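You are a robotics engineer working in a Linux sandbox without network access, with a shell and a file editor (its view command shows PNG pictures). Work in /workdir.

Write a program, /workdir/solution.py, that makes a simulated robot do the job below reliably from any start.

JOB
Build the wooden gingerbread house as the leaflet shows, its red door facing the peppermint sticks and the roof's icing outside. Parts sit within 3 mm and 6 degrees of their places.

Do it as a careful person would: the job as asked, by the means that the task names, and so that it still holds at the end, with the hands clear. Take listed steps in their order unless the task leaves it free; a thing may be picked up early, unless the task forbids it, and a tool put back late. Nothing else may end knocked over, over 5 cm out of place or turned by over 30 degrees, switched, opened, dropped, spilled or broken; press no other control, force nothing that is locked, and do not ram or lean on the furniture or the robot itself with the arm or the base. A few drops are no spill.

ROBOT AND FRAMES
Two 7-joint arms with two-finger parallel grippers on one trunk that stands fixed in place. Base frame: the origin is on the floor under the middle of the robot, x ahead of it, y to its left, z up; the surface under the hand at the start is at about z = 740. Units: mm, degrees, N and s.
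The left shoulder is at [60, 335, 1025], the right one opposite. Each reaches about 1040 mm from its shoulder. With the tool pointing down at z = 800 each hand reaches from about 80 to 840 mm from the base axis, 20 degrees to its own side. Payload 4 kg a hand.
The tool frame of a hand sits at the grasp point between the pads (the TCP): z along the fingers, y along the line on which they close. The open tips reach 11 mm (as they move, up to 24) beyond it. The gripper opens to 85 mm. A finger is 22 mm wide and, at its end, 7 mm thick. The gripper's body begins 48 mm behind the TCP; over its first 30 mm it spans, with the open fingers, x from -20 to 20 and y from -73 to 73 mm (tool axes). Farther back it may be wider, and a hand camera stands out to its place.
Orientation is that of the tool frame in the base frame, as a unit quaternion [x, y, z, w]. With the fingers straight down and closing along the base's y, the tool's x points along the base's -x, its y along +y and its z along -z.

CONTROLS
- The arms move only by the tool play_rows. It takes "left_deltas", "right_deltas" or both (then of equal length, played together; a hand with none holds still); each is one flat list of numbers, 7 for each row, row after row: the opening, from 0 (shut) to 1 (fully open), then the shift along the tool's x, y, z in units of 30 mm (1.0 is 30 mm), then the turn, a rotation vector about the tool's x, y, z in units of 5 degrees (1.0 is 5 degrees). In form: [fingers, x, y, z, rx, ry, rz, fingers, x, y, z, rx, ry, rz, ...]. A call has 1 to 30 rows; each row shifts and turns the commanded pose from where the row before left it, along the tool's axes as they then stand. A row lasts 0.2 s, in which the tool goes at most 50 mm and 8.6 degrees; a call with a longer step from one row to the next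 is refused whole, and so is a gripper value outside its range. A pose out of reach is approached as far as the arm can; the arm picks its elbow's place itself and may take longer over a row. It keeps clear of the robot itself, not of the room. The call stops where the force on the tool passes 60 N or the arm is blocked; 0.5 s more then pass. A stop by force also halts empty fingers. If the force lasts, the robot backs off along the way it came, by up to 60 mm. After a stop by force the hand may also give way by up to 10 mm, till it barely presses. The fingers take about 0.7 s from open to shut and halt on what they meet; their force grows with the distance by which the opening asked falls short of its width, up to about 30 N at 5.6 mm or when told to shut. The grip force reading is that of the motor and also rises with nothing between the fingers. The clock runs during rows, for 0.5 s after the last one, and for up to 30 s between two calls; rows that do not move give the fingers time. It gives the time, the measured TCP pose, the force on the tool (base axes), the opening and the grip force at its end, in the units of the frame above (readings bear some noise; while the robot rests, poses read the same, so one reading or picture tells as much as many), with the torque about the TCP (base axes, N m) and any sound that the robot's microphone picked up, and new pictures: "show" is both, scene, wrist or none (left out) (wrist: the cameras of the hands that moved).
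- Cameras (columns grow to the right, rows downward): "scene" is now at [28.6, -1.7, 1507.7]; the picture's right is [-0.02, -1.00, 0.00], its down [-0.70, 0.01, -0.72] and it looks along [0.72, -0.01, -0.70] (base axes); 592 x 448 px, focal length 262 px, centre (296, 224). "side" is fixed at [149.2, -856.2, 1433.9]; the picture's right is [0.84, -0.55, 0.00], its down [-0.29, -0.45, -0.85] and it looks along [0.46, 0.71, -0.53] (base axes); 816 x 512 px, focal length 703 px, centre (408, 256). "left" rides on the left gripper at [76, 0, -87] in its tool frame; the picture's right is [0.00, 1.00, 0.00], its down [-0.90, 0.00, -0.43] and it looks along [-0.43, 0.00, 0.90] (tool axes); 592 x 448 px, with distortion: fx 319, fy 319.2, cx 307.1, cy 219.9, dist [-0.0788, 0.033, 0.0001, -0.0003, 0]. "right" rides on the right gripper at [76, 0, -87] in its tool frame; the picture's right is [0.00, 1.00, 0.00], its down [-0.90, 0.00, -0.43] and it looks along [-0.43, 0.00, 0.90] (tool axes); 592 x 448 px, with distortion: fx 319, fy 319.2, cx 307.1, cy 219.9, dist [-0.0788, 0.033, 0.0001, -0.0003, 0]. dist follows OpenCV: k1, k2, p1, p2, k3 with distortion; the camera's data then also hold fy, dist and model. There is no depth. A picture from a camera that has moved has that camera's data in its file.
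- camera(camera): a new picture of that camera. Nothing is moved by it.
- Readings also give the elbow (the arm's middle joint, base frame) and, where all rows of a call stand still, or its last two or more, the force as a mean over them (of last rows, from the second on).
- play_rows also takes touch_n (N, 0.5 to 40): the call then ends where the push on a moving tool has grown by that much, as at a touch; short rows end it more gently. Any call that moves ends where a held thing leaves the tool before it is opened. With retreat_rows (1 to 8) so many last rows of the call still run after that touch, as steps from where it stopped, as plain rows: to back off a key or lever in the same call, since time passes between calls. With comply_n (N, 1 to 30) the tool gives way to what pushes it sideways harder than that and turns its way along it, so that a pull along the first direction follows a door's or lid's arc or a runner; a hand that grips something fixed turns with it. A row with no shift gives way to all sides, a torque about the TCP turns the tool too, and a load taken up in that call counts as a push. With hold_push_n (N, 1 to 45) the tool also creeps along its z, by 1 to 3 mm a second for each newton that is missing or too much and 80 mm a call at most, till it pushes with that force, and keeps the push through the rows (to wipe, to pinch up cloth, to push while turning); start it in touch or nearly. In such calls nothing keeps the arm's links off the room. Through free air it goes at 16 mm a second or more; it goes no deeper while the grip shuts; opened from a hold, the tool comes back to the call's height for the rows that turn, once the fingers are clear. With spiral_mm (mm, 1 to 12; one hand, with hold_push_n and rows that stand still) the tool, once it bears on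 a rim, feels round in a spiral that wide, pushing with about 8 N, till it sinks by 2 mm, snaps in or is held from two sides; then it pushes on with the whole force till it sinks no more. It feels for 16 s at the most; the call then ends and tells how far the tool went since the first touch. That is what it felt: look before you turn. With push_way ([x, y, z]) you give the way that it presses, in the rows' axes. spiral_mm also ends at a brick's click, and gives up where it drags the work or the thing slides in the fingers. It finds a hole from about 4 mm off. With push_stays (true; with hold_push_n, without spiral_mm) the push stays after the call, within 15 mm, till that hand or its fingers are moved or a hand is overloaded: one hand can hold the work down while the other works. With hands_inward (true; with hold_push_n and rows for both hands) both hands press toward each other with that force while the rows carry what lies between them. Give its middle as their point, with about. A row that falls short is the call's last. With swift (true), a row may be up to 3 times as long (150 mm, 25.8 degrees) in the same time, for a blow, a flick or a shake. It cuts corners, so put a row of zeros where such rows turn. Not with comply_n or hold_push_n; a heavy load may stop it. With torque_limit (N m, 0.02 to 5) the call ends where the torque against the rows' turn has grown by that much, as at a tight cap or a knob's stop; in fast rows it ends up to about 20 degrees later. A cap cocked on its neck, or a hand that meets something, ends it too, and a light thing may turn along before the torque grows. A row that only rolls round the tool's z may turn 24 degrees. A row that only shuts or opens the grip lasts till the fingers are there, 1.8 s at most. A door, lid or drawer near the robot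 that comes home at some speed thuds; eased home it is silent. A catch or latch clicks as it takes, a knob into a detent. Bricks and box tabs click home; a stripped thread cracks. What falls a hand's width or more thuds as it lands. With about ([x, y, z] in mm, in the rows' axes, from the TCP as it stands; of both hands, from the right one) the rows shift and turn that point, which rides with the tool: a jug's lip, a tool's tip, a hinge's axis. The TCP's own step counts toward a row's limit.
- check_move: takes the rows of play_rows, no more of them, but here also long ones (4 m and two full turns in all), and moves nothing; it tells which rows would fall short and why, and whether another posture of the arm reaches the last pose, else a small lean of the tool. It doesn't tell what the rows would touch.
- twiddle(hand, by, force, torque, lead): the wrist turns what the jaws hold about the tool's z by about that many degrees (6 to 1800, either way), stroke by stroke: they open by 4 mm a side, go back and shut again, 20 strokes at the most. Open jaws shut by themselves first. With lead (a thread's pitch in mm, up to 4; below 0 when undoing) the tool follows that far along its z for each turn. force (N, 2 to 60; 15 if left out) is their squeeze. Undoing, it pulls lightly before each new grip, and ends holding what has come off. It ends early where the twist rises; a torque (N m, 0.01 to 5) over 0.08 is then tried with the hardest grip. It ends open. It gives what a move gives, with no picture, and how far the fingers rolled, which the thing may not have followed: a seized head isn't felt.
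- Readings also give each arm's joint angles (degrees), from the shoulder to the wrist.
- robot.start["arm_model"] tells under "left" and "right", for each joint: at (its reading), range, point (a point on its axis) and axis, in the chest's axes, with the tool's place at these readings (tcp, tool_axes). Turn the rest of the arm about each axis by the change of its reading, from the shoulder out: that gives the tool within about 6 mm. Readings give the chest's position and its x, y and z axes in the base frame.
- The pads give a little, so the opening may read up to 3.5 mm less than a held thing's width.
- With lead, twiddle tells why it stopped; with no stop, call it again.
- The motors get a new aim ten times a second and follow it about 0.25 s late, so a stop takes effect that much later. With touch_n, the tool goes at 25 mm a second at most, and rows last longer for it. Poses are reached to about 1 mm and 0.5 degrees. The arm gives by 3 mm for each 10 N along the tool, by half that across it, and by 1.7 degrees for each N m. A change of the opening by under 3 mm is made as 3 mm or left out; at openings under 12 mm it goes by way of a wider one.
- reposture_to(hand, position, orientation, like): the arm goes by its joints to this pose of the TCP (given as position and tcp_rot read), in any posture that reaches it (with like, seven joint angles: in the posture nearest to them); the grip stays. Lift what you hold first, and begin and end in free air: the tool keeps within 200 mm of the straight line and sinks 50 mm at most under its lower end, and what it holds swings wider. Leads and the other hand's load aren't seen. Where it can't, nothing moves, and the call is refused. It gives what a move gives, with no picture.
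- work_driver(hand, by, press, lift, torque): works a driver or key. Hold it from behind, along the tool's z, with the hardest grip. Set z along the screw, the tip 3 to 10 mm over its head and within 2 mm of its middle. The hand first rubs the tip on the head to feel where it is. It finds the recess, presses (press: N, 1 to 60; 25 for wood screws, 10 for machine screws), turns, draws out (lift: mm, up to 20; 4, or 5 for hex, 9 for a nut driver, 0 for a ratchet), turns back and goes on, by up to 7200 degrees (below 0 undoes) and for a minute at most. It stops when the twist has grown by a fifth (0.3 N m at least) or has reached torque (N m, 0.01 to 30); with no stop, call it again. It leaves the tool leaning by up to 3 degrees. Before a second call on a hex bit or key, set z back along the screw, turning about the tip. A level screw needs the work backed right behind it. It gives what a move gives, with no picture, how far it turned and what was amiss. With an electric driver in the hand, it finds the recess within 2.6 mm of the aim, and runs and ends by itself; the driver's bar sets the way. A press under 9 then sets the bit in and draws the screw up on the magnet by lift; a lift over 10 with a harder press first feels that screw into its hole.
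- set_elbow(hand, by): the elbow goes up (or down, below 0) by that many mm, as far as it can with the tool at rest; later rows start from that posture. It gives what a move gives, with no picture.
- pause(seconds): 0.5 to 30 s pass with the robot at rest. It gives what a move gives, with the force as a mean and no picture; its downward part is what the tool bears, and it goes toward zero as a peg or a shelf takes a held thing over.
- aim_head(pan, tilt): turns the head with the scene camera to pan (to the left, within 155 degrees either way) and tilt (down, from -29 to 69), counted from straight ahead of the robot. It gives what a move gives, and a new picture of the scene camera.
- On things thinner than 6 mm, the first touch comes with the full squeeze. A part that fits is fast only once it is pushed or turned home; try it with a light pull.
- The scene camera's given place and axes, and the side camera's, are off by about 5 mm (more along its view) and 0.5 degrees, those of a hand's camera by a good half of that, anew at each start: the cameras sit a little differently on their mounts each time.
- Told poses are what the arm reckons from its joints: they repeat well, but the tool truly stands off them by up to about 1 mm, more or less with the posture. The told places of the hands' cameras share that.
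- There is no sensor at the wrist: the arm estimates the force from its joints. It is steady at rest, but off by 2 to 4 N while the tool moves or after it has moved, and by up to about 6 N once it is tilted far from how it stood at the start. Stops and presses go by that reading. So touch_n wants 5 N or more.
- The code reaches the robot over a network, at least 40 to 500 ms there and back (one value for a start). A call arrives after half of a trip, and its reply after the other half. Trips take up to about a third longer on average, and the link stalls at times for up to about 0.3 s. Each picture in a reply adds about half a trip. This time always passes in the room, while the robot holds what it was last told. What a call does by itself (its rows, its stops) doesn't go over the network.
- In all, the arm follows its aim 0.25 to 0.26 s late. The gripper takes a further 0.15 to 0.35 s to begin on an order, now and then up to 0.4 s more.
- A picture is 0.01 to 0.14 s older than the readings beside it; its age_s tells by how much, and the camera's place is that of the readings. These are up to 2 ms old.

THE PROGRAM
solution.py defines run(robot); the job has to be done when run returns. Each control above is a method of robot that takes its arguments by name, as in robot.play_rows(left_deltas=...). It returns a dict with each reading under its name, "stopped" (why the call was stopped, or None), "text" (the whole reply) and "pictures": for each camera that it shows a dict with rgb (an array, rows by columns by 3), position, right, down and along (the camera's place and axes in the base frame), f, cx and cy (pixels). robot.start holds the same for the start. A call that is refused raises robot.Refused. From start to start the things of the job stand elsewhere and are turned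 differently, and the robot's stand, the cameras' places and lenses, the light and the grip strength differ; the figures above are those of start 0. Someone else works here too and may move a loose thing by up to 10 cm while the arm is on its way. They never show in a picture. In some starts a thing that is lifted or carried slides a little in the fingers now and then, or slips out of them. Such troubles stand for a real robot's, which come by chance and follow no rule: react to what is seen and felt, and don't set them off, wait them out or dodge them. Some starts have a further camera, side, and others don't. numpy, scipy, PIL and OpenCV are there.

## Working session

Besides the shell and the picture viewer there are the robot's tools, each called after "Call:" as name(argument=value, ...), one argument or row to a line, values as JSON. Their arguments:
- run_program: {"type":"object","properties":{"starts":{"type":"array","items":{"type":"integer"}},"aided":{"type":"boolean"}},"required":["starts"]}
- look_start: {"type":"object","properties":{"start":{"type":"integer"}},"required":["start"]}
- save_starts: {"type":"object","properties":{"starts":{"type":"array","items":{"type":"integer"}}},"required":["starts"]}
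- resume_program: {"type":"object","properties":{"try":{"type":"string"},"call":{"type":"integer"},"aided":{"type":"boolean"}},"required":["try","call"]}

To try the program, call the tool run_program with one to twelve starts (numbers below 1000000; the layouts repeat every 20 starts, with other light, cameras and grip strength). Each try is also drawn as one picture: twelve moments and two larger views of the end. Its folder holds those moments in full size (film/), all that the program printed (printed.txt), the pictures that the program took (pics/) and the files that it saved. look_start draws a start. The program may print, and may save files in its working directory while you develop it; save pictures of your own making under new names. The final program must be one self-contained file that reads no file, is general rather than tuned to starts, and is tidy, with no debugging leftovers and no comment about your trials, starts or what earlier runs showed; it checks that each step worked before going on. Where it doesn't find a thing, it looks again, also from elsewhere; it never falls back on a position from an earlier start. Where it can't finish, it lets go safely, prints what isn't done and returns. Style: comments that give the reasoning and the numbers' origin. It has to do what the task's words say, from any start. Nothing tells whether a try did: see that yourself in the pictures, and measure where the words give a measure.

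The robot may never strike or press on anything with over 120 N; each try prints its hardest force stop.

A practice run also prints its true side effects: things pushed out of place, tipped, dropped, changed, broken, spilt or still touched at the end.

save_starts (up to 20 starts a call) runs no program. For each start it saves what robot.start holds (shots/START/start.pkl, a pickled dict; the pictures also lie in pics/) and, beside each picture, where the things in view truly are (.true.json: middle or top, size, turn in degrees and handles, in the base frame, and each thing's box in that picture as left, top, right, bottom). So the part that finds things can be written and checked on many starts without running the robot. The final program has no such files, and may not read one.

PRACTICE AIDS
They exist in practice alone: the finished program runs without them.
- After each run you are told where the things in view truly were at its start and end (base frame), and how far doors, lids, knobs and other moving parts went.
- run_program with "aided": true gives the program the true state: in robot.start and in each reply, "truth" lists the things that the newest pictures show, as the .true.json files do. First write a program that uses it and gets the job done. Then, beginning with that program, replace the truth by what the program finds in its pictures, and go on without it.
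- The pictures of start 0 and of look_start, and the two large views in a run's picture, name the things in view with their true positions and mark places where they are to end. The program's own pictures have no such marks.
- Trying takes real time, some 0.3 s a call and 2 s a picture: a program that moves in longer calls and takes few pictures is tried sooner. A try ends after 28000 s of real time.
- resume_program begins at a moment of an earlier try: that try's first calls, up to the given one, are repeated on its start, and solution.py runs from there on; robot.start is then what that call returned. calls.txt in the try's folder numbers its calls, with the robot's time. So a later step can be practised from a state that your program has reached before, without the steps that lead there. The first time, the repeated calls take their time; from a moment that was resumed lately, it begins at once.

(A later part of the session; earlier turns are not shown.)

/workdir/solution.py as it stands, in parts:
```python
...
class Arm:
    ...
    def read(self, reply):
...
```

Call:
run_program(
  starts=[60,63,70,71,72,73,74,75],
  aided=true,
)

```text
start 60: the program ran to its end; ended at 682 s after 486 calls; force stops 0; side effects: none; picture: runs/023_start60/film.png
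truly, at the start (base frame, mm): door gable middle [562.0, 250.0, 825.0], turned -90.0 degrees; window gable middle [614.0, 250.0, 825.0], turned -90.0 degrees; side wall panel middle [514.0, 250.0, 799.0], turned -90.0 degrees; side wall panel middle [464.0, 250.0, 799.0], turned -90.0 degrees; roof panel middle [617.0, -250.0, 801.0], turned -90.0 degrees; roof panel middle [567.0, -250.0, 801.0], turned -90.0 degrees; chimney middle [504.0, -250.0, 792.0], turned -90.0 degrees; fir tree middle [409.0, 290.0, 802.0], turned -90.0 degrees; fir tree middle [409.0, 210.0, 802.0], turned -90.0 degrees; peppermint stick middle [464.0, -195.0, 790.0], turned -90.0 degrees; peppermint stick middle [464.0, -305.0, 790.0], turned -90.0 degrees; red gumdrop middle [409.0, -305.0, 777.0], turned -90.0 degrees; yellow gumdrop middle [409.0, -195.0, 777.0], turned -90.0 degrees; green gumdrop middle [409.0, -250.0, 777.0], turned -90.0 degrees; slotted block middle [509.0, 250.0, 763.0], turned -90.0 degrees; snow base middle [499.0, 0.0, 764.0], turned -90.0 degrees
truly, at the end (base frame, mm): door gable middle [482.0, 0.0, 827.0], turned -90.0 degrees; window gable middle [575.0, 0.0, 827.0], turned -90.0 degrees; side wall panel middle [529.0, -50.0, 801.0], turned -180.0 degrees; side wall panel middle [529.0, 50.0, 801.0], turned 180.0 degrees; roof panel middle [530.0, 33.0, 865.0], turned -180.0 degrees; roof panel middle [528.0, -33.0, 865.0], turned 0.0 degrees; chimney middle [529.0, 0.0, 902.0], turned -90.0 degrees; fir tree middle [477.0, -97.0, 804.0], turned -90.0 degrees; fir tree middle [477.0, 98.0, 804.0], turned -90.0 degrees; peppermint stick middle [452.0, 32.0, 792.0], turned 0.0 degrees; peppermint stick middle [452.0, -32.0, 792.0], turned 1.0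 degrees; red gumdrop middle [423.0, 80.0, 779.0], turned -28.0 degrees; yellow gumdrop middle [419.0, 0.0, 779.0], turned 0.0 degrees; green gumdrop middle [423.0, -80.0, 779.0], turned 22.0 degrees; slotted block middle [509.0, -250.0, 763.0], turned -90.0 degrees; slotted block middle [509.0, 250.0, 763.0], turned -90.0 degrees
the green gumdrop slipped out of the fingers; trying again
The house is built.
time 682 calls 486

start 63: the program ran to its end; ended at 601 s after 441 calls; force stops 0; side effects: none; picture: runs/023_start63/film.png
truly, at the start (base frame, mm): door gable middle [512.0, 350.0, 825.0], turned -90.0 degrees; window gable middle [564.0, 350.0, 825.0], turned -90.0 degrees; side wall panel middle [464.0, 350.0, 799.0], turned -90.0 degrees; side wall panel middle [414.0, 350.0, 799.0], turned -90.0 degrees; roof panel middle [567.0, -150.0, 801.0], turned -90.0 degrees; roof panel middle [517.0, -150.0, 801.0], turned -90.0 degrees; chimney middle [454.0, -150.0, 792.0], turned -90.0 degrees; fir tree middle [359.0, 390.0, 802.0], turned -90.0 degrees; fir tree middle [359.0, 310.0, 802.0], turned -90.0 degrees; peppermint stick middle [414.0, -95.0, 790.0], turned -90.0 degrees; peppermint stick middle [414.0, -205.0, 790.0], turned -90.0 degrees; red gumdrop middle [359.0, -205.0, 777.0], turned -90.0 degrees; yellow gumdrop middle [359.0, -95.0, 777.0], turned -90.0 degrees; green gumdrop middle [359.0, -150.0, 777.0], turned -90.0 degrees; slotted block middle [459.0, 350.0, 763.0], turned -90.0 degrees; snow base middle [449.0, 100.0, 764.0], turned -90.0 degrees
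truly, at the end (base frame, mm): door gable middle [432.0, 101.0, 827.0], turned -90.0 degrees; window gable middle [525.0, 101.0, 827.0], turned -90.0 degrees; side wall panel middle [479.0, 50.0, 801.0], turned -180.0 degrees; side wall panel middle [479.0, 150.0, 801.0], turned -180.0 degrees; roof panel middle [480.0, 133.0, 865.0], turned -180.0 degrees; roof panel middle [478.0, 68.0, 865.0], turned 0.0 degrees; chimney middle [479.0, 101.0, 902.0], turned -90.0 degrees; fir tree middle [427.0, 2.0, 804.0], turned -90.0 degrees; fir tree middle [427.0, 198.0, 804.0], turned -90.0 degrees; peppermint stick middle [402.0, 132.0, 792.0], turned 0.0 degrees; peppermint stick middle [402.0, 69.0, 792.0], turned 0.0 degrees; red gumdrop middle [373.0, 180.0, 779.0], turned -30.0 degrees; yellow gumdrop middle [369.0, 101.0, 779.0], turned 0.0 degrees; green gumdrop middle [373.0, 20.0, 779.0], turned 15.0 degrees; slotted block middle [459.0, -150.0, 763.0], turned -90.0 degrees; slotted block middle [459.0, 350.0, 763.0], turned -90.0 degrees
The house is built.
time 601 calls 441

start 70: the program ran to its end; ended at 564 s after 419 calls; force stops 0; side effects: none; picture: runs/023_start70/film.png
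truly, at the start (base frame, mm): door gable middle [462.0, 250.0, 825.0], turned -90.0 degrees; window gable middle [514.0, 250.0, 825.0], turned -90.0 degrees; side wall panel middle [414.0, 250.0, 799.0], turned -90.0 degrees; side wall panel middle [364.0, 250.0, 799.0], turned -90.0 degrees; roof panel middle [517.0, -250.0, 801.0], turned -90.0 degrees; roof panel middle [467.0, -250.0, 801.0], turned -90.0 degrees; chimney middle [404.0, -250.0, 792.0], turned -90.0 degrees; fir tree middle [309.0, 290.0, 802.0], turned -90.0 degrees; fir tree middle [309.0, 210.0, 802.0], turned -90.0 degrees; peppermint stick middle [364.0, -195.0, 790.0], turned -90.0 degrees; peppermint stick middle [364.0, -305.0, 790.0], turned -90.0 degrees; red gumdrop middle [309.0, -305.0, 777.0], turned -90.0 degrees; yellow gumdrop middle [309.0, -195.0, 777.0], turned -90.0 degrees; green gumdrop middle [309.0, -250.0, 777.0], turned -90.0 degrees; slotted block middle [409.0, -250.0, 763.0], turned -90.0 degrees; slotted block middle [409.0, 250.0, 763.0], turned -90.0 degrees
truly, at the end (base frame, mm): door gable middle [382.0, 0.0, 827.0], turned -90.0 degrees; window gable middle [474.0, 0.0, 827.0], turned -90.0 degrees; side wall panel middle [429.0, -50.0, 801.0], turned -180.0 degrees; side wall panel middle [429.0, 50.0, 801.0], turned -180.0 degrees; roof panel middle [430.0, 33.0, 865.0], turned 180.0 degrees; roof panel middle [429.0, -33.0, 865.0], turned 0.0 degrees; chimney middle [429.0, 0.0, 902.0], turned -90.0 degrees; fir tree middle [377.0, -98.0, 804.0], turned -90.0 degrees; fir tree middle [377.0, 99.0, 804.0], turned -90.0 degrees; peppermint stick middle [352.0, 32.0, 792.0], turned 0.0 degrees; peppermint stick middle [352.0, -31.0, 792.0], turned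 0.0 degrees; red gumdrop middle [323.0, 80.0, 779.0], turned -30.0 degrees; yellow gumdrop middle [319.0, 0.0, 779.0], turned -1.0 degrees; green gumdrop middle [323.0, -80.0, 779.0], turned 15.0 degrees; slotted block middle [409.0, 250.0, 763.0], turned -90.0 degrees; slotted block middle [409.0, -250.0, 763.0], turned -90.0 degrees
The house is built.
time 564 calls 419

start 71: the program ran to its end; ended at 661 s after 421 calls; force stops 0; side effects: none; picture: runs/023_start71/film.png
truly, at the start (base frame, mm): door gable middle [462.0, 300.0, 825.0], turned -90.0 degrees; window gable middle [514.0, 300.0, 825.0], turned -90.0 degrees; side wall panel middle [414.0, 300.0, 799.0], turned -90.0 degrees; side wall panel middle [364.0, 300.0, 799.0], turned -90.0 degrees; roof panel middle [517.0, -200.0, 801.0], turned -90.0 degrees; roof panel middle [467.0, -200.0, 801.0], turned -90.0 degrees; chimney middle [404.0, -200.0, 792.0], turned -90.0 degrees; fir tree middle [309.0, 340.0, 802.0], turned -90.0 degrees; fir tree middle [309.0, 260.0, 802.0], turned -90.0 degrees; peppermint stick middle [364.0, -145.0, 790.0], turned -90.0 degrees; peppermint stick middle [364.0, -255.0, 790.0], turned -90.0 degrees; red gumdrop middle [309.0, -255.0, 777.0], turned -90.0 degrees; yellow gumdrop middle [309.0, -145.0, 777.0], turned -90.0 degrees; green gumdrop middle [309.0, -200.0, 777.0], turned -90.0 degrees; slotted block middle [409.0, -200.0, 763.0], turned -90.0 degrees; slotted block middle [409.0, 300.0, 763.0], turned -90.0 degrees
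truly, at the end (base frame, mm): door gable middle [382.0, 50.0, 827.0], turned -90.0 degrees; window gable middle [474.0, 50.0, 827.0], turned -90.0 degrees; side wall panel middle [429.0, 0.0, 801.0], turned -180.0 degrees; side wall panel middle [429.0, 100.0, 801.0], turned 180.0 degrees; roof panel middle [430.0, 83.0, 865.0], turned 180.0 degrees; roof panel middle [430.0, 17.0, 865.0], turned 0.0 degrees; chimney middle [430.0, 50.0, 902.0], turned -90.0 degrees; fir tree middle [377.0, -48.0, 804.0], turned -90.0 degrees; fir tree middle [377.0, 148.0, 804.0], turned -90.0 degrees; peppermint stick middle [352.0, 82.0, 792.0], turned 0.0 degrees; peppermint stick middle [352.0, 18.0, 792.0], turned 0.0 degrees; red gumdrop middle [323.0, 131.0, 779.0], turned -30.0 degrees; yellow gumdrop middle [319.0, 50.0, 779.0], turned -1.0 degrees; green gumdrop middle [323.0, -30.0, 779.0], turned 14.0 degrees; slotted block middle [409.0, -200.0, 763.0], turned -90.0 degrees; slotted block middle [409.0, 300.0, 763.0], turned -90.0 degrees
The house is built.
time 661 calls 421

start 72: the program ran to its end; ended at 804 s after 452 calls; force stops 0; side effects: none; picture: runs/023_start72/film.png
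truly, at the start (base frame, mm): door gable middle [462.0, 250.0, 825.0], turned -90.0 degrees; window gable middle [514.0, 250.0, 825.0], turned -90.0 degrees; side wall panel middle [414.0, 250.0, 799.0], turned -90.0 degrees; side wall panel middle [364.0, 250.0, 799.0], turned -90.0 degrees; roof panel middle [517.0, -250.0, 801.0], turned -90.0 degrees; roof panel middle [467.0, -250.0, 801.0], turned -90.0 degrees; chimney middle [404.0, -250.0, 792.0], turned -90.0 degrees; fir tree middle [309.0, 290.0, 802.0], turned -90.0 degrees; fir tree middle [309.0, 210.0, 802.0], turned -90.0 degrees; peppermint stick middle [364.0, -195.0, 790.0], turned -90.0 degrees; peppermint stick middle [364.0, -305.0, 790.0], turned -90.0 degrees; red gumdrop middle [309.0, -305.0, 777.0], turned -90.0 degrees; yellow gumdrop middle [309.0, -195.0, 777.0], turned -90.0 degrees; green gumdrop middle [309.0, -250.0, 777.0], turned -90.0 degrees; slotted block middle [409.0, 250.0, 763.0], turned -90.0 degrees; slotted block middle [409.0, -250.0, 763.0], turned -90.0 degrees
truly, at the end (base frame, mm): door gable middle [382.0, 0.0, 827.0], turned -90.0 degrees; window gable middle [474.0, 0.0, 827.0], turned -90.0 degrees; side wall panel middle [429.0, -50.0, 801.0], turned 180.0 degrees; side wall panel middle [429.0, 50.0, 801.0], turned -180.0 degrees; roof panel middle [429.0, 33.0, 865.0], turned 180.0 degrees; roof panel middle [428.0, -33.0, 865.0], turned 0.0 degrees; chimney middle [428.0, 0.0, 902.0], turned -90.0 degrees; fir tree middle [377.0, -98.0, 804.0], turned -90.0 degrees; fir tree middle [377.0, 98.0, 804.0], turned -90.0 degrees; peppermint stick middle [352.0, 32.0, 792.0], turned 1.0 degrees; peppermint stick middle [352.0, -31.0, 792.0], turned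 0.0 degrees; red gumdrop middle [323.0, 80.0, 779.0], turned -30.0 degrees; yellow gumdrop middle [319.0, 0.0, 779.0], turned 0.0 degrees; green gumdrop middle [323.0, -80.0, 779.0], turned 15.0 degrees; slotted block middle [409.0, 250.0, 763.0], turned -90.0 degrees; slotted block middle [407.0, -250.0, 763.0], turned -90.0 degrees
The house is built.
time 803 calls 452

start 73: the program ran to its end; ended at 612 s after 422 calls; force stops 0; side effects: none; picture: runs/023_start73/film.png
truly, at the start (base frame, mm): door gable middle [462.0, 250.0, 825.0], turned -90.0 degrees; window gable middle [514.0, 250.0, 825.0], turned -90.0 degrees; side wall panel middle [414.0, 250.0, 799.0], turned -90.0 degrees; side wall panel middle [364.0, 250.0, 799.0], turned -90.0 degrees; roof panel middle [517.0, -250.0, 801.0], turned -90.0 degrees; roof panel middle [467.0, -250.0, 801.0], turned -90.0 degrees; chimney middle [404.0, -250.0, 792.0], turned -90.0 degrees; fir tree middle [309.0, 290.0, 802.0], turned -90.0 degrees; fir tree middle [309.0, 210.0, 802.0], turned -90.0 degrees; peppermint stick middle [364.0, -195.0, 790.0], turned -90.0 degrees; peppermint stick middle [364.0, -305.0, 790.0], turned -90.0 degrees; red gumdrop middle [309.0, -305.0, 777.0], turned -90.0 degrees; yellow gumdrop middle [309.0, -195.0, 777.0], turned -90.0 degrees; green gumdrop middle [309.0, -250.0, 777.0], turned -90.0 degrees; slotted block middle [409.0, -250.0, 763.0], turned -90.0 degrees; snow base middle [399.0, 0.0, 764.0], turned -90.0 degrees
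truly, at the end (base frame, mm): door gable middle [383.0, 0.0, 827.0], turned -90.0 degrees; window gable middle [474.0, 0.0, 827.0], turned -90.0 degrees; side wall panel middle [429.0, -50.0, 801.0], turned 180.0 degrees; side wall panel middle [429.0, 50.0, 801.0], turned -180.0 degrees; roof panel middle [429.0, 33.0, 865.0], turned 180.0 degrees; roof panel middle [429.0, -33.0, 865.0], turned 0.0 degrees; chimney middle [429.0, 0.0, 902.0], turned -90.0 degrees; fir tree middle [377.0, -98.0, 804.0], turned -90.0 degrees; fir tree middle [377.0, 98.0, 804.0], turned -90.0 degrees; peppermint stick middle [352.0, 32.0, 792.0], turned 0.0 degrees; peppermint stick middle [352.0, -31.0, 792.0], turned 0.0 degrees; red gumdrop middle [323.0, 80.0, 779.0], turned -30.0 degrees; yellow gumdrop middle [319.0, 1.0, 779.0], turned 0.0 degrees; green gumdrop middle [323.0, -80.0, 779.0], turned 15.0 degrees; slotted block middle [409.0, 250.0, 763.0], turned -90.0 degrees; slotted block middle [409.0, -250.0, 763.0], turned -90.0 degrees
The house is built.
time 612 calls 422

start 74: the program ran to its end; ended at 583 s after 440 calls; force stops 0; side effects: none; picture: runs/023_start74/film.png
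truly, at the start (base frame, mm): door gable middle [462.0, 300.0, 825.0], turned -90.0 degrees; window gable middle [514.0, 300.0, 825.0], turned -90.0 degrees; side wall panel middle [414.0, 300.0, 799.0], turned -90.0 degrees; side wall panel middle [364.0, 300.0, 799.0], turned -90.0 degrees; roof panel middle [517.0, -200.0, 801.0], turned -90.0 degrees; roof panel middle [467.0, -200.0, 801.0], turned -90.0 degrees; chimney middle [404.0, -200.0, 792.0], turned -90.0 degrees; fir tree middle [309.0, 340.0, 802.0], turned -90.0 degrees; fir tree middle [309.0, 260.0, 802.0], turned -90.0 degrees; peppermint stick middle [364.0, -145.0, 790.0], turned -90.0 degrees; peppermint stick middle [364.0, -255.0, 790.0], turned -90.0 degrees; red gumdrop middle [309.0, -255.0, 777.0], turned -90.0 degrees; yellow gumdrop middle [309.0, -145.0, 777.0], turned -90.0 degrees; green gumdrop middle [309.0, -200.0, 777.0], turned -90.0 degrees; slotted block middle [409.0, -200.0, 763.0], turned -90.0 degrees; slotted block middle [409.0, 300.0, 763.0], turned -90.0 degrees
truly, at the end (base frame, mm): door gable middle [382.0, 50.0, 827.0], turned -90.0 degrees; window gable middle [474.0, 50.0, 827.0], turned -90.0 degrees; side wall panel middle [429.0, 0.0, 801.0], turned 180.0 degrees; side wall panel middle [429.0, 100.0, 801.0], turned -180.0 degrees; roof panel middle [430.0, 83.0, 865.0], turned -180.0 degrees; roof panel middle [429.0, 17.0, 865.0], turned 0.0 degrees; chimney middle [429.0, 50.0, 902.0], turned -90.0 degrees; fir tree middle [377.0, -48.0, 804.0], turned -90.0 degrees; fir tree middle [377.0, 149.0, 804.0], turned -90.0 degrees; peppermint stick middle [352.0, 83.0, 792.0], turned 0.0 degrees; peppermint stick middle [352.0, 18.0, 792.0], turned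 0.0 degrees; red gumdrop middle [323.0, 130.0, 779.0], turned -30.0 degrees; yellow gumdrop middle [319.0, 50.0, 779.0], turned 0.0 degrees; green gumdrop middle [323.0, -30.0, 779.0], turned 15.0 degrees; slotted block middle [409.0, 300.0, 763.0], turned -90.0 degrees; slotted block middle [409.0, -200.0, 763.0], turned -90.0 degrees
The house is built.
time 583 calls 440

start 75: the program ran to its end; ended at 570 s after 421 calls; force stops 0; side effects: none; picture: runs/023_start75/film.png
truly, at the start (base frame, mm): door gable middle [562.0, 350.0, 825.0], turned -90.0 degrees; window gable middle [614.0, 350.0, 825.0], turned -90.0 degrees; side wall panel middle [514.0, 350.0, 799.0], turned -90.0 degrees; side wall panel middle [464.0, 350.0, 799.0], turned -90.0 degrees; roof panel middle [617.0, -150.0, 801.0], turned -90.0 degrees; roof panel middle [567.0, -150.0, 801.0], turned -90.0 degrees; chimney middle [504.0, -150.0, 792.0], turned -90.0 degrees; fir tree middle [409.0, 390.0, 802.0], turned -90.0 degrees; fir tree middle [409.0, 310.0, 802.0], turned -90.0 degrees; peppermint stick middle [464.0, -95.0, 790.0], turned -90.0 degrees; peppermint stick middle [464.0, -205.0, 790.0], turned -90.0 degrees; red gumdrop middle [409.0, -205.0, 777.0], turned -90.0 degrees; yellow gumdrop middle [409.0, -95.0, 777.0], turned -90.0 degrees; green gumdrop middle [409.0, -150.0, 777.0], turned -90.0 degrees; slotted block middle [509.0, 350.0, 763.0], turned -90.0 degrees; slotted block middle [509.0, -150.0, 763.0], turned -90.0 degrees
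truly, at the end (base frame, mm): door gable middle [483.0, 100.0, 827.0], turned -90.0 degrees; window gable middle [574.0, 100.0, 827.0], turned -90.0 degrees; side wall panel middle [529.0, 50.0, 801.0], turned 180.0 degrees; side wall panel middle [529.0, 150.0, 801.0], turned -180.0 degrees; roof panel middle [529.0, 133.0, 865.0], turned -180.0 degrees; roof panel middle [529.0, 67.0, 865.0], turned 0.0 degrees; chimney middle [529.0, 100.0, 902.0], turned -90.0 degrees; fir tree middle [477.0, 2.0, 804.0], turned -90.0 degrees; fir tree middle [477.0, 198.0, 804.0], turned -90.0 degrees; peppermint stick middle [452.0, 132.0, 792.0], turned -1.0 degrees; peppermint stick middle [452.0, 68.0, 792.0], turned 0.0 degrees; red gumdrop middle [423.0, 180.0, 779.0], turned -30.0 degrees; yellow gumdrop middle [419.0, 100.0, 779.0], turned 0.0 degrees; green gumdrop middle [423.0, 20.0, 779.0], turned 15.0 degrees; slotted block middle [509.0, -150.0, 763.0], turned -90.0 degrees; slotted block middle [509.0, 350.0, 763.0], turned -90.0 degrees
The house is built.
time 570 calls 421
```

```bash
cd /workdir && cp keep/solution_022.py solution.py && md5sum solution.py keep/solution_022.py && wc -l solution.py && python -c "import ast;ast.parse(open('solution.py').read())" && grep -n -i -E "open\(|truth|trial|start [0-9]|pickle|\.save|imwrite" solution.py | head -20; sed -n 1,80p solution.py
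```

```text
31be862ff3eb4ff813449b55d061383d  solution.py
31be862ff3eb4ff813449b55d061383d  keep/solution_022.py
2047 solution.py
"""Builds the wooden gingerbread house.

The program knows the kit's shapes and the leaflet's steps, and keeps a model of where everything
is. The head's camera finds the snow base roughly; both hands' cameras are calibrated on it, and
from then on the model is corrected, before each grasp and each insertion, by fitting its edges to
the hands' pictures. Each part is drawn out of its block, lowered into its place till it touches,
and looked at afterwards. A part that has slipped or been moved is searched for, picked up as it
lies and, if need be, passed between the hands till it is held the right way.
"""
import contextlib
import functools
import itertools
import typing

import cv2
import numpy as np
from scipy.optimize import least_squares
from scipy.spatial import ConvexHull
from scipy.spatial.transform import Rotation


# ---------------------------------------------------------------- poses
# A pose is a 4 x 4 matrix; lengths are in mm and angles in degrees.

def vec(*values):
    return np.array(values, float)


def unit(v):
    return v / np.maximum(np.linalg.norm(v, axis=-1, keepdims=True), 1e-9)


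def ranked(rated):
    """From pairs of a merit and a thing: the things, the best first."""
    return [thing for _, thing in sorted(rated, key=lambda pair: -pair[0])]


def pose(position=(0, 0, 0), rotation=None):
    T = np.eye(4)
    T[:3, 3] = position
    if rotation is not None:
        T[:3, :3] = rotation
    return T


def shift(x=0.0, y=0.0, z=0.0):
    return pose((x, y, z))


def turn(x=0.0, y=0.0, z=0.0):
    """The turn with this rotation vector."""
    return pose(rotation=cv2.Rodrigues(np.radians(vec(x, y, z)))[0])


def step_pose(step):
    """The pose for six numbers: a shift and a rotation vector."""
    return shift(*step[:3]) @ turn(*step[3:])


def pose_step(T):
    return np.r_[T[:3, 3], Rotation.from_matrix(T[:3, :3]).as_rotvec(degrees=True)]


def inverse(T):
    return pose(-T[:3, :3].T @ T[:3, 3], T[:3, :3].T)


def apply(T, points):
    return np.asarray(points) @ T[:3, :3].T + T[:3, 3]


def apart(A, B):
    """How far two poses are apart: mm and degrees."""
    step = pose_step(inverse(A) @ B)
    return np.linalg.norm(step[:3]), np.linalg.norm(step[3:])


UP = vec(0, 0, 1)
FINGERS_DOWN = turn(y=180)
```

Call:
run_program(
  starts=[90,91,92,93,94,95,96,97,98,99],
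)

```text
start 90: the program ran to its end; ended at 581 s after 419 calls; force stops 0; side effects: none; picture: runs/024_start90/film.png
truly, at the start (base frame, mm): door gable middle [462.0, 250.0, 825.0], turned -90.0 degrees; window gable middle [514.0, 250.0, 825.0], turned -90.0 degrees; side wall panel middle [414.0, 250.0, 799.0], turned -90.0 degrees; side wall panel middle [364.0, 250.0, 799.0], turned -90.0 degrees; roof panel middle [517.0, -250.0, 801.0], turned -90.0 degrees; roof panel middle [467.0, -250.0, 801.0], turned -90.0 degrees; chimney middle [404.0, -250.0, 792.0], turned -90.0 degrees; fir tree middle [309.0, 290.0, 802.0], turned -90.0 degrees; fir tree middle [309.0, 210.0, 802.0], turned -90.0 degrees; peppermint stick middle [364.0, -195.0, 790.0], turned -90.0 degrees; peppermint stick middle [364.0, -305.0, 790.0], turned -90.0 degrees; red gumdrop middle [309.0, -305.0, 777.0], turned -90.0 degrees; yellow gumdrop middle [309.0, -195.0, 777.0], turned -90.0 degrees; green gumdrop middle [309.0, -250.0, 777.0], turned -90.0 degrees; slotted block middle [409.0, -250.0, 763.0], turned -90.0 degrees; gingerbread house leaflet middle [748.0, -261.0, 873.0], turned -85.0 degrees
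truly, at the end (base frame, mm): door gable middle [382.0, 0.0, 827.0], turned -90.0 degrees; window gable middle [474.0, 0.0, 827.0], turned -90.0 degrees; side wall panel middle [429.0, -50.0, 801.0], turned -180.0 degrees; side wall panel middle [429.0, 50.0, 801.0], turned 180.0 degrees; roof panel middle [429.0, 33.0, 865.0], turned 180.0 degrees; roof panel middle [429.0, -33.0, 865.0], turned 0.0 degrees; chimney middle [430.0, 0.0, 902.0], turned -90.0 degrees; fir tree middle [377.0, -98.0, 804.0], turned -91.0 degrees; fir tree middle [377.0, 98.0, 804.0], turned -90.0 degrees; peppermint stick middle [352.0, 32.0, 792.0], turned 0.0 degrees; peppermint stick middle [352.0, -31.0, 792.0], turned 0.0 degrees; red gumdrop middle [323.0, 80.0, 779.0], turned -30.0 degrees; yellow gumdrop middle [319.0, 0.0, 779.0], turned 0.0 degrees; green gumdrop middle [323.0, -79.0, 779.0], turned 15.0 degrees; slotted block middle [409.0, 250.0, 763.0], turned -90.0 degrees; slotted block middle [409.0, -250.0, 763.0], turned -90.0 degrees
The house is built.

start 91: the program ran to its end; ended at 671 s after 449 calls; force stops 0; side effects: none; picture: runs/024_start91/film.png
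truly, at the start (base frame, mm): door gable middle [462.0, 300.0, 825.0], turned -90.0 degrees; window gable middle [514.0, 300.0, 825.0], turned -90.0 degrees; side wall panel middle [414.0, 300.0, 799.0], turned -90.0 degrees; side wall panel middle [364.0, 300.0, 799.0], turned -90.0 degrees; roof panel middle [517.0, -200.0, 801.0], turned -90.0 degrees; roof panel middle [467.0, -200.0, 801.0], turned -90.0 degrees; chimney middle [404.0, -200.0, 792.0], turned -90.0 degrees; fir tree middle [309.0, 340.0, 802.0], turned -90.0 degrees; fir tree middle [309.0, 260.0, 802.0], turned -90.0 degrees; peppermint stick middle [364.0, -145.0, 790.0], turned -90.0 degrees; peppermint stick middle [364.0, -255.0, 790.0], turned -90.0 degrees; red gumdrop middle [309.0, -255.0, 777.0], turned -90.0 degrees; yellow gumdrop middle [309.0, -145.0, 777.0], turned -90.0 degrees; green gumdrop middle [309.0, -200.0, 777.0], turned -90.0 degrees; slotted block middle [409.0, -200.0, 763.0], turned -90.0 degrees; slotted block middle [409.0, 300.0, 763.0], turned -90.0 degrees
truly, at the end (base frame, mm): door gable middle [382.0, 50.0, 827.0], turned -90.0 degrees; window gable middle [474.0, 50.0, 827.0], turned -90.0 degrees; side wall panel middle [429.0, 0.0, 801.0], turned 180.0 degrees; side wall panel middle [429.0, 100.0, 801.0], turned 180.0 degrees; roof panel middle [430.0, 83.0, 865.0], turned 180.0 degrees; roof panel middle [429.0, 17.0, 865.0], turned 0.0 degrees; chimney middle [429.0, 50.0, 902.0], turned -90.0 degrees; fir tree middle [377.0, -48.0, 804.0], turned -90.0 degrees; fir tree middle [377.0, 148.0, 804.0], turned -90.0 degrees; peppermint stick middle [352.0, 82.0, 792.0], turned 0.0 degrees; peppermint stick middle [352.0, 18.0, 792.0], turned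 0.0 degrees; red gumdrop middle [323.0, 130.0, 779.0], turned -30.0 degrees; yellow gumdrop middle [319.0, 50.0, 779.0], turned 0.0 degrees; green gumdrop middle [323.0, -30.0, 779.0], turned 15.0 degrees; slotted block middle [409.0, -200.0, 763.0], turned -90.0 degrees; slotted block middle [407.0, 300.0, 763.0], turned -90.0 degrees
The house is built.

start 92: the program ran to its end; ended at 707 s after 436 calls; force stops 0; side effects: none; picture: runs/024_start92/film.png
truly, at the start (base frame, mm): door gable middle [462.0, 250.0, 825.0], turned -90.0 degrees; window gable middle [514.0, 250.0, 825.0], turned -90.0 degrees; side wall panel middle [414.0, 250.0, 799.0], turned -90.0 degrees; side wall panel middle [364.0, 250.0, 799.0], turned -90.0 degrees; roof panel middle [517.0, -250.0, 801.0], turned -90.0 degrees; roof panel middle [467.0, -250.0, 801.0], turned -90.0 degrees; chimney middle [404.0, -250.0, 792.0], turned -90.0 degrees; fir tree middle [309.0, 290.0, 802.0], turned -90.0 degrees; fir tree middle [309.0, 210.0, 802.0], turned -90.0 degrees; peppermint stick middle [364.0, -195.0, 790.0], turned -90.0 degrees; peppermint stick middle [364.0, -305.0, 790.0], turned -90.0 degrees; red gumdrop middle [309.0, -305.0, 777.0], turned -90.0 degrees; yellow gumdrop middle [309.0, -195.0, 777.0], turned -90.0 degrees; green gumdrop middle [309.0, -250.0, 777.0], turned -90.0 degrees; slotted block middle [409.0, -250.0, 763.0], turned -90.0 degrees; snow base middle [399.0, 0.0, 764.0], turned -90.0 degrees
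truly, at the end (base frame, mm): door gable middle [382.0, 0.0, 827.0], turned -90.0 degrees; window gable middle [474.0, 0.0, 827.0], turned -90.0 degrees; side wall panel middle [429.0, -50.0, 801.0], turned 180.0 degrees; side wall panel middle [429.0, 50.0, 801.0], turned -180.0 degrees; roof panel middle [429.0, 33.0, 865.0], turned 180.0 degrees; roof panel middle [429.0, -33.0, 865.0], turned 0.0 degrees; chimney middle [428.0, 0.0, 902.0], turned -90.0 degrees; fir tree middle [377.0, -98.0, 804.0], turned -90.0 degrees; fir tree middle [377.0, 98.0, 804.0], turned -90.0 degrees; peppermint stick middle [352.0, 32.0, 792.0], turned 0.0 degrees; peppermint stick middle [352.0, -32.0, 792.0], turned 0.0 degrees; red gumdrop middle [323.0, 80.0, 779.0], turned -30.0 degrees; yellow gumdrop middle [319.0, 0.0, 779.0], turned 0.0 degrees; green gumdrop middle [323.0, -80.0, 779.0], turned 16.0 degrees; slotted block middle [409.0, 250.0, 763.0], turned -90.0 degrees; slotted block middle [410.0, -250.0, 763.0], turned -90.0 degrees
The house is built.

start 93: the program ran to its end; ended at 758 s after 419 calls; force stops 0; side effects: none; picture: runs/024_start93/film.png
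truly, at the start (base frame, mm): door gable middle [462.0, 250.0, 825.0], turned -90.0 degrees; window gable middle [514.0, 250.0, 825.0], turned -90.0 degrees; side wall panel middle [414.0, 250.0, 799.0], turned -90.0 degrees; side wall panel middle [364.0, 250.0, 799.0], turned -90.0 degrees; roof panel middle [517.0, -250.0, 801.0], turned -90.0 degrees; roof panel middle [467.0, -250.0, 801.0], turned -90.0 degrees; chimney middle [404.0, -250.0, 792.0], turned -90.0 degrees; fir tree middle [309.0, 290.0, 802.0], turned -90.0 degrees; fir tree middle [309.0, 210.0, 802.0], turned -90.0 degrees; peppermint stick middle [364.0, -195.0, 790.0], turned -90.0 degrees; peppermint stick middle [364.0, -305.0, 790.0], turned -90.0 degrees; red gumdrop middle [309.0, -305.0, 777.0], turned -90.0 degrees; yellow gumdrop middle [309.0, -195.0, 777.0], turned -90.0 degrees; green gumdrop middle [309.0, -250.0, 777.0], turned -90.0 degrees; slotted block middle [409.0, 250.0, 763.0], turned -90.0 degrees; slotted block middle [409.0, -250.0, 763.0], turned -90.0 degrees
truly, at the end (base frame, mm): door gable middle [382.0, 0.0, 827.0], turned -90.0 degrees; window gable middle [474.0, 0.0, 827.0], turned -90.0 degrees; side wall panel middle [429.0, -50.0, 801.0], turned 180.0 degrees; side wall panel middle [429.0, 50.0, 801.0], turned 180.0 degrees; roof panel middle [430.0, 33.0, 865.0], turned 180.0 degrees; roof panel middle [428.0, -33.0, 865.0], turned 0.0 degrees; chimney middle [429.0, 0.0, 902.0], turned -90.0 degrees; fir tree middle [377.0, -98.0, 804.0], turned -90.0 degrees; fir tree middle [377.0, 98.0, 804.0], turned -91.0 degrees; peppermint stick middle [352.0, 32.0, 792.0], turned -1.0 degrees; peppermint stick middle [352.0, -31.0, 792.0], turned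 0.0 degrees; red gumdrop middle [323.0, 80.0, 779.0], turned -30.0 degrees; yellow gumdrop middle [319.0, 0.0, 779.0], turned 0.0 degrees; green gumdrop middle [323.0, -80.0, 779.0], turned 15.0 degrees; slotted block middle [409.0, -250.0, 763.0], turned -90.0 degrees; slotted block middle [408.0, 250.0, 763.0], turned -90.0 degrees
The house is built.

start 94: the program ran to its end; ended at 634 s after 434 calls; force stops 0; side effects: none; picture: runs/024_start94/film.png
truly, at the start (base frame, mm): door gable middle [462.0, 300.0, 825.0], turned -90.0 degrees; window gable middle [514.0, 300.0, 825.0], turned -90.0 degrees; side wall panel middle [414.0, 300.0, 799.0], turned -90.0 degrees; side wall panel middle [364.0, 300.0, 799.0], turned -90.0 degrees; roof panel middle [517.0, -200.0, 801.0], turned -90.0 degrees; roof panel middle [467.0, -200.0, 801.0], turned -90.0 degrees; chimney middle [404.0, -200.0, 792.0], turned -90.0 degrees; fir tree middle [309.0, 340.0, 802.0], turned -90.0 degrees; fir tree middle [309.0, 260.0, 802.0], turned -90.0 degrees; peppermint stick middle [364.0, -145.0, 790.0], turned -90.0 degrees; peppermint stick middle [364.0, -255.0, 790.0], turned -90.0 degrees; red gumdrop middle [309.0, -255.0, 777.0], turned -90.0 degrees; yellow gumdrop middle [309.0, -145.0, 777.0], turned -90.0 degrees; green gumdrop middle [309.0, -200.0, 777.0], turned -90.0 degrees; slotted block middle [409.0, 300.0, 763.0], turned -90.0 degrees; slotted block middle [409.0, -200.0, 763.0], turned -90.0 degrees
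truly, at the end (base frame, mm): door gable middle [382.0, 50.0, 827.0], turned -90.0 degrees; window gable middle [474.0, 50.0, 827.0], turned -90.0 degrees; side wall panel middle [429.0, 0.0, 801.0], turned -180.0 degrees; side wall panel middle [429.0, 100.0, 801.0], turned -180.0 degrees; roof panel middle [430.0, 83.0, 865.0], turned 180.0 degrees; roof panel middle [429.0, 17.0, 865.0], turned 0.0 degrees; chimney middle [429.0, 50.0, 902.0], turned -90.0 degrees; fir tree middle [377.0, -48.0, 804.0], turned -90.0 degrees; fir tree middle [377.0, 148.0, 804.0], turned -90.0 degrees; peppermint stick middle [352.0, 82.0, 792.0], turned 0.0 degrees; peppermint stick middle [352.0, 18.0, 792.0], turned 0.0 degrees; red gumdrop middle [323.0, 130.0, 779.0], turned -30.0 degrees; yellow gumdrop middle [319.0, 50.0, 779.0], turned -1.0 degrees; green gumdrop middle [323.0, -30.0, 779.0], turned 15.0 degrees; slotted block middle [409.0, -200.0, 763.0], turned -90.0 degrees; slotted block middle [409.0, 300.0, 763.0], turned -90.0 degrees
The house is built.

start 95: the program ran to its end; ended at 664 s after 493 calls; force stops 0; side effects: none; picture: runs/024_start95/film.png
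truly, at the start (base frame, mm): door gable middle [562.0, 350.0, 825.0], turned -90.0 degrees; window gable middle [614.0, 350.0, 825.0], turned -90.0 degrees; side wall panel middle [514.0, 350.0, 799.0], turned -90.0 degrees; side wall panel middle [464.0, 350.0, 799.0], turned -90.0 degrees; roof panel middle [617.0, -150.0, 801.0], turned -90.0 degrees; roof panel middle [567.0, -150.0, 801.0], turned -90.0 degrees; chimney middle [504.0, -150.0, 792.0], turned -90.0 degrees; fir tree middle [409.0, 390.0, 802.0], turned -90.0 degrees; fir tree middle [409.0, 310.0, 802.0], turned -90.0 degrees; peppermint stick middle [464.0, -95.0, 790.0], turned -90.0 degrees; peppermint stick middle [464.0, -205.0, 790.0], turned -90.0 degrees; red gumdrop middle [409.0, -205.0, 777.0], turned -90.0 degrees; yellow gumdrop middle [409.0, -95.0, 777.0], turned -90.0 degrees; green gumdrop middle [409.0, -150.0, 777.0], turned -90.0 degrees; slotted block middle [509.0, -150.0, 763.0], turned -90.0 degrees; snow base middle [499.0, 100.0, 764.0], turned -90.0 degrees
truly, at the end (base frame, mm): door gable middle [482.0, 100.0, 827.0], turned -90.0 degrees; window gable middle [574.0, 100.0, 827.0], turned -90.0 degrees; side wall panel middle [529.0, 50.0, 801.0], turned -180.0 degrees; side wall panel middle [529.0, 150.0, 801.0], turned 180.0 degrees; roof panel middle [529.0, 133.0, 865.0], turned 180.0 degrees; roof panel middle [528.0, 67.0, 865.0], turned 0.0 degrees; chimney middle [529.0, 100.0, 902.0], turned -90.0 degrees; fir tree middle [477.0, 2.0, 804.0], turned -90.0 degrees; fir tree middle [477.0, 198.0, 804.0], turned -90.0 degrees; peppermint stick middle [452.0, 132.0, 792.0], turned 0.0 degrees; peppermint stick middle [452.0, 68.0, 792.0], turned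 0.0 degrees; red gumdrop middle [423.0, 180.0, 779.0], turned -30.0 degrees; yellow gumdrop middle [419.0, 100.0, 779.0], turned -1.0 degrees; green gumdrop middle [423.0, 20.0, 779.0], turned 15.0 degrees; slotted block middle [509.0, 350.0, 763.0], turned -90.0 degrees; slotted block middle [509.0, -150.0, 763.0], turned -90.0 degrees
the left roof panel slipped out of the fingers; trying again
The house is built.

start 96: the program ran to its end; ended at 729 s after 449 calls; force stops 0; side effects: none; picture: runs/024_start96/film.png
truly, at the start (base frame, mm): door gable middle [512.0, 200.0, 825.0], turned -90.0 degrees; window gable middle [564.0, 200.0, 825.0], turned -90.0 degrees; side wall panel middle [464.0, 200.0, 799.0], turned -90.0 degrees; side wall panel middle [414.0, 200.0, 799.0], turned -90.0 degrees; roof panel middle [567.0, -300.0, 801.0], turned -90.0 degrees; roof panel middle [517.0, -300.0, 801.0], turned -90.0 degrees; chimney middle [454.0, -300.0, 792.0], turned -90.0 degrees; fir tree middle [359.0, 240.0, 802.0], turned -90.0 degrees; fir tree middle [359.0, 160.0, 802.0], turned -90.0 degrees; peppermint stick middle [414.0, -245.0, 790.0], turned -90.0 degrees; peppermint stick middle [414.0, -355.0, 790.0], turned -90.0 degrees; red gumdrop middle [359.0, -355.0, 777.0], turned -90.0 degrees; yellow gumdrop middle [359.0, -245.0, 777.0], turned -90.0 degrees; green gumdrop middle [359.0, -300.0, 777.0], turned -90.0 degrees; slotted block middle [459.0, -300.0, 763.0], turned -90.0 degrees; slotted block middle [459.0, 200.0, 763.0], turned -90.0 degrees
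truly, at the end (base frame, mm): door gable middle [432.0, -50.0, 827.0], turned -90.0 degrees; window gable middle [524.0, -50.0, 827.0], turned -90.0 degrees; side wall panel middle [479.0, -100.0, 801.0], turned 180.0 degrees; side wall panel middle [479.0, 0.0, 801.0], turned 180.0 degrees; roof panel middle [480.0, -17.0, 865.0], turned 180.0 degrees; roof panel middle [480.0, -83.0, 865.0], turned 0.0 degrees; chimney middle [479.0, -50.0, 902.0], turned -90.0 degrees; fir tree middle [427.0, -148.0, 804.0], turned -90.0 degrees; fir tree middle [427.0, 48.0, 804.0], turned -90.0 degrees; peppermint stick middle [402.0, -18.0, 792.0], turned 0.0 degrees; peppermint stick middle [402.0, -82.0, 792.0], turned 0.0 degrees; red gumdrop middle [373.0, 31.0, 779.0], turned -30.0 degrees; yellow gumdrop middle [369.0, -49.0, 779.0], turned 1.0 degrees; green gumdrop middle [373.0, -130.0, 779.0], turned 15.0 degrees; slotted block middle [459.0, 200.0, 763.0], turned -90.0 degrees; slotted block middle [459.0, -300.0, 763.0], turned -90.0 degrees
The house is built.

start 97: the program ran to its end; ended at 657 s after 465 calls; force stops 0; side effects: none; picture: runs/024_start97/film.png
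truly, at the start (base frame, mm): door gable middle [462.0, 250.0, 825.0], turned -90.0 degrees; window gable middle [514.0, 250.0, 825.0], turned -90.0 degrees; side wall panel middle [414.0, 250.0, 799.0], turned -90.0 degrees; side wall panel middle [364.0, 250.0, 799.0], turned -90.0 degrees; roof panel middle [517.0, -250.0, 801.0], turned -90.0 degrees; roof panel middle [467.0, -250.0, 801.0], turned -90.0 degrees; chimney middle [404.0, -250.0, 792.0], turned -90.0 degrees; fir tree middle [309.0, 290.0, 802.0], turned -90.0 degrees; fir tree middle [309.0, 210.0, 802.0], turned -90.0 degrees; peppermint stick middle [364.0, -195.0, 790.0], turned -90.0 degrees; peppermint stick middle [364.0, -305.0, 790.0], turned -90.0 degrees; red gumdrop middle [309.0, -305.0, 777.0], turned -90.0 degrees; yellow gumdrop middle [309.0, -195.0, 777.0], turned -90.0 degrees; green gumdrop middle [309.0, -250.0, 777.0], turned -90.0 degrees; slotted block middle [409.0, -250.0, 763.0], turned -90.0 degrees; gingerbread house leaflet middle [701.0, -205.0, 873.0], turned -85.0 degrees
truly, at the end (base frame, mm): door gable middle [382.0, 1.0, 827.0], turned -90.0 degrees; window gable middle [474.0, 0.0, 827.0], turned -90.0 degrees; side wall panel middle [429.0, -50.0, 801.0], turned -180.0 degrees; side wall panel middle [429.0, 50.0, 801.0], turned -180.0 degrees; roof panel middle [429.0, 33.0, 865.0], turned 180.0 degrees; roof panel middle [429.0, -33.0, 865.0], turned 0.0 degrees; chimney middle [429.0, 0.0, 902.0], turned -90.0 degrees; fir tree middle [377.0, -98.0, 804.0], turned -90.0 degrees; fir tree middle [377.0, 98.0, 804.0], turned -90.0 degrees; peppermint stick middle [352.0, 32.0, 792.0], turned 0.0 degrees; peppermint stick middle [352.0, -32.0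, 792.0], turned 0.0 degrees; red gumdrop middle [323.0, 80.0, 779.0], turned -29.0 degrees; yellow gumdrop middle [319.0, 0.0, 779.0], turned 0.0 degrees; green gumdrop middle [323.0, -79.0, 779.0], turned 15.0 degrees; slotted block middle [409.0, -250.0, 763.0], turned -90.0 degrees; slotted block middle [409.0, 250.0, 763.0], turned -90.0 degrees
The house is built.

start 98: the program ran to its end; ended at 664 s after 443 calls; force stops 0; side effects: none; picture: runs/024_start98/film.png
truly, at the start (base frame, mm): door gable middle [512.0, 200.0, 825.0], turned -90.0 degrees; window gable middle [564.0, 200.0, 825.0], turned -90.0 degrees; side wall panel middle [464.0, 200.0, 799.0], turned -90.0 degrees; side wall panel middle [414.0, 200.0, 799.0], turned -90.0 degrees; roof panel middle [567.0, -300.0, 801.0], turned -90.0 degrees; roof panel middle [517.0, -300.0, 801.0], turned -90.0 degrees; chimney middle [454.0, -300.0, 792.0], turned -90.0 degrees; fir tree middle [359.0, 240.0, 802.0], turned -90.0 degrees; fir tree middle [359.0, 160.0, 802.0], turned -90.0 degrees; peppermint stick middle [414.0, -245.0, 790.0], turned -90.0 degrees; peppermint stick middle [414.0, -355.0, 790.0], turned -90.0 degrees; red gumdrop middle [359.0, -355.0, 777.0], turned -90.0 degrees; yellow gumdrop middle [359.0, -245.0, 777.0], turned -90.0 degrees; green gumdrop middle [359.0, -300.0, 777.0], turned -90.0 degrees; slotted block middle [459.0, 200.0, 763.0], turned -90.0 degrees; slotted block middle [459.0, -300.0, 763.0], turned -90.0 degrees
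truly, at the end (base frame, mm): door gable middle [433.0, -49.0, 827.0], turned -90.0 degrees; window gable middle [524.0, -50.0, 827.0], turned -90.0 degrees; side wall panel middle [479.0, -100.0, 801.0], turned 180.0 degrees; side wall panel middle [479.0, 1.0, 801.0], turned -180.0 degrees; roof panel middle [480.0, -17.0, 865.0], turned 180.0 degrees; roof panel middle [480.0, -83.0, 865.0], turned 0.0 degrees; chimney middle [479.0, -50.0, 902.0], turned -90.0 degrees; fir tree middle [427.0, -148.0, 804.0], turned -90.0 degrees; fir tree middle [427.0, 48.0, 804.0], turned -90.0 degrees; peppermint stick middle [402.0, -18.0, 792.0], turned 0.0 degrees; peppermint stick middle [402.0, -82.0, 792.0], turned 0.0 degrees; red gumdrop middle [373.0, 30.0, 779.0], turned -30.0 degrees; yellow gumdrop middle [369.0, -49.0, 779.0], turned 0.0 degrees; green gumdrop middle [373.0, -130.0, 779.0], turned 15.0 degrees; slotted block middle [459.0, 200.0, 763.0], turned -90.0 degrees; slotted block middle [459.0, -300.0, 763.0], turned -90.0 degrees
The house is built.

start 99: the program ran to its end; ended at 1178 s after 708 calls; force stops 0; side effects: none; picture: runs/024_start99/film.png
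truly, at the start (base frame, mm): door gable middle [462.0, 150.0, 825.0], turned -90.0 degrees; window gable middle [514.0, 150.0, 825.0], turned -90.0 degrees; side wall panel middle [414.0, 150.0, 799.0], turned -90.0 degrees; side wall panel middle [364.0, 150.0, 799.0], turned -90.0 degrees; roof panel middle [517.0, -350.0, 801.0], turned -90.0 degrees; roof panel middle [467.0, -350.0, 801.0], turned -90.0 degrees; chimney middle [404.0, -350.0, 792.0], turned -90.0 degrees; fir tree middle [309.0, 190.0, 802.0], turned -90.0 degrees; fir tree middle [309.0, 110.0, 802.0], turned -90.0 degrees; peppermint stick middle [364.0, -295.0, 790.0], turned -90.0 degrees; peppermint stick middle [364.0, -405.0, 790.0], turned -90.0 degrees; red gumdrop middle [309.0, -405.0, 777.0], turned -90.0 degrees; yellow gumdrop middle [309.0, -295.0, 777.0], turned -90.0 degrees; green gumdrop middle [309.0, -350.0, 777.0], turned -90.0 degrees; snow base middle [399.0, -100.0, 764.0], turned -90.0 degrees; slotted block middle [409.0, 150.0, 763.0], turned -90.0 degrees
truly, at the end (base frame, mm): door gable middle [381.0, -100.0, 827.0], turned -90.0 degrees; window gable middle [474.0, -100.0, 827.0], turned -90.0 degrees; side wall panel middle [429.0, -150.0, 801.0], turned -180.0 degrees; side wall panel middle [429.0, -50.0, 801.0], turned -180.0 degrees; roof panel middle [430.0, -67.0, 865.0], turned -180.0 degrees; roof panel middle [429.0, -133.0, 865.0], turned 0.0 degrees; chimney middle [429.0, -100.0, 902.0], turned -90.0 degrees; fir tree middle [377.0, -198.0, 804.0], turned -90.0 degrees; fir tree middle [377.0, -2.0, 804.0], turned -90.0 degrees; peppermint stick middle [352.0, -68.0, 792.0], turned 0.0 degrees; peppermint stick middle [352.0, -132.0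, 792.0], turned 0.0 degrees; red gumdrop middle [323.0, -20.0, 779.0], turned -30.0 degrees; yellow gumdrop middle [319.0, -100.0, 779.0], turned 0.0 degrees; green gumdrop middle [323.0, -180.0, 779.0], turned 15.0 degrees; slotted block middle [409.0, -350.0, 763.0], turned -90.0 degrees; slotted block middle [408.0, 150.0, 763.0], turned -90.0 degrees
the right roof panel does not go down into the hooks; trying again
the right roof panel does not go down into the hooks; trying again
the right roof panel does not go down into the hooks; trying again
the left elbow would meet the wall; trying again
the left elbow would meet the wall; trying again
The house is built.
```

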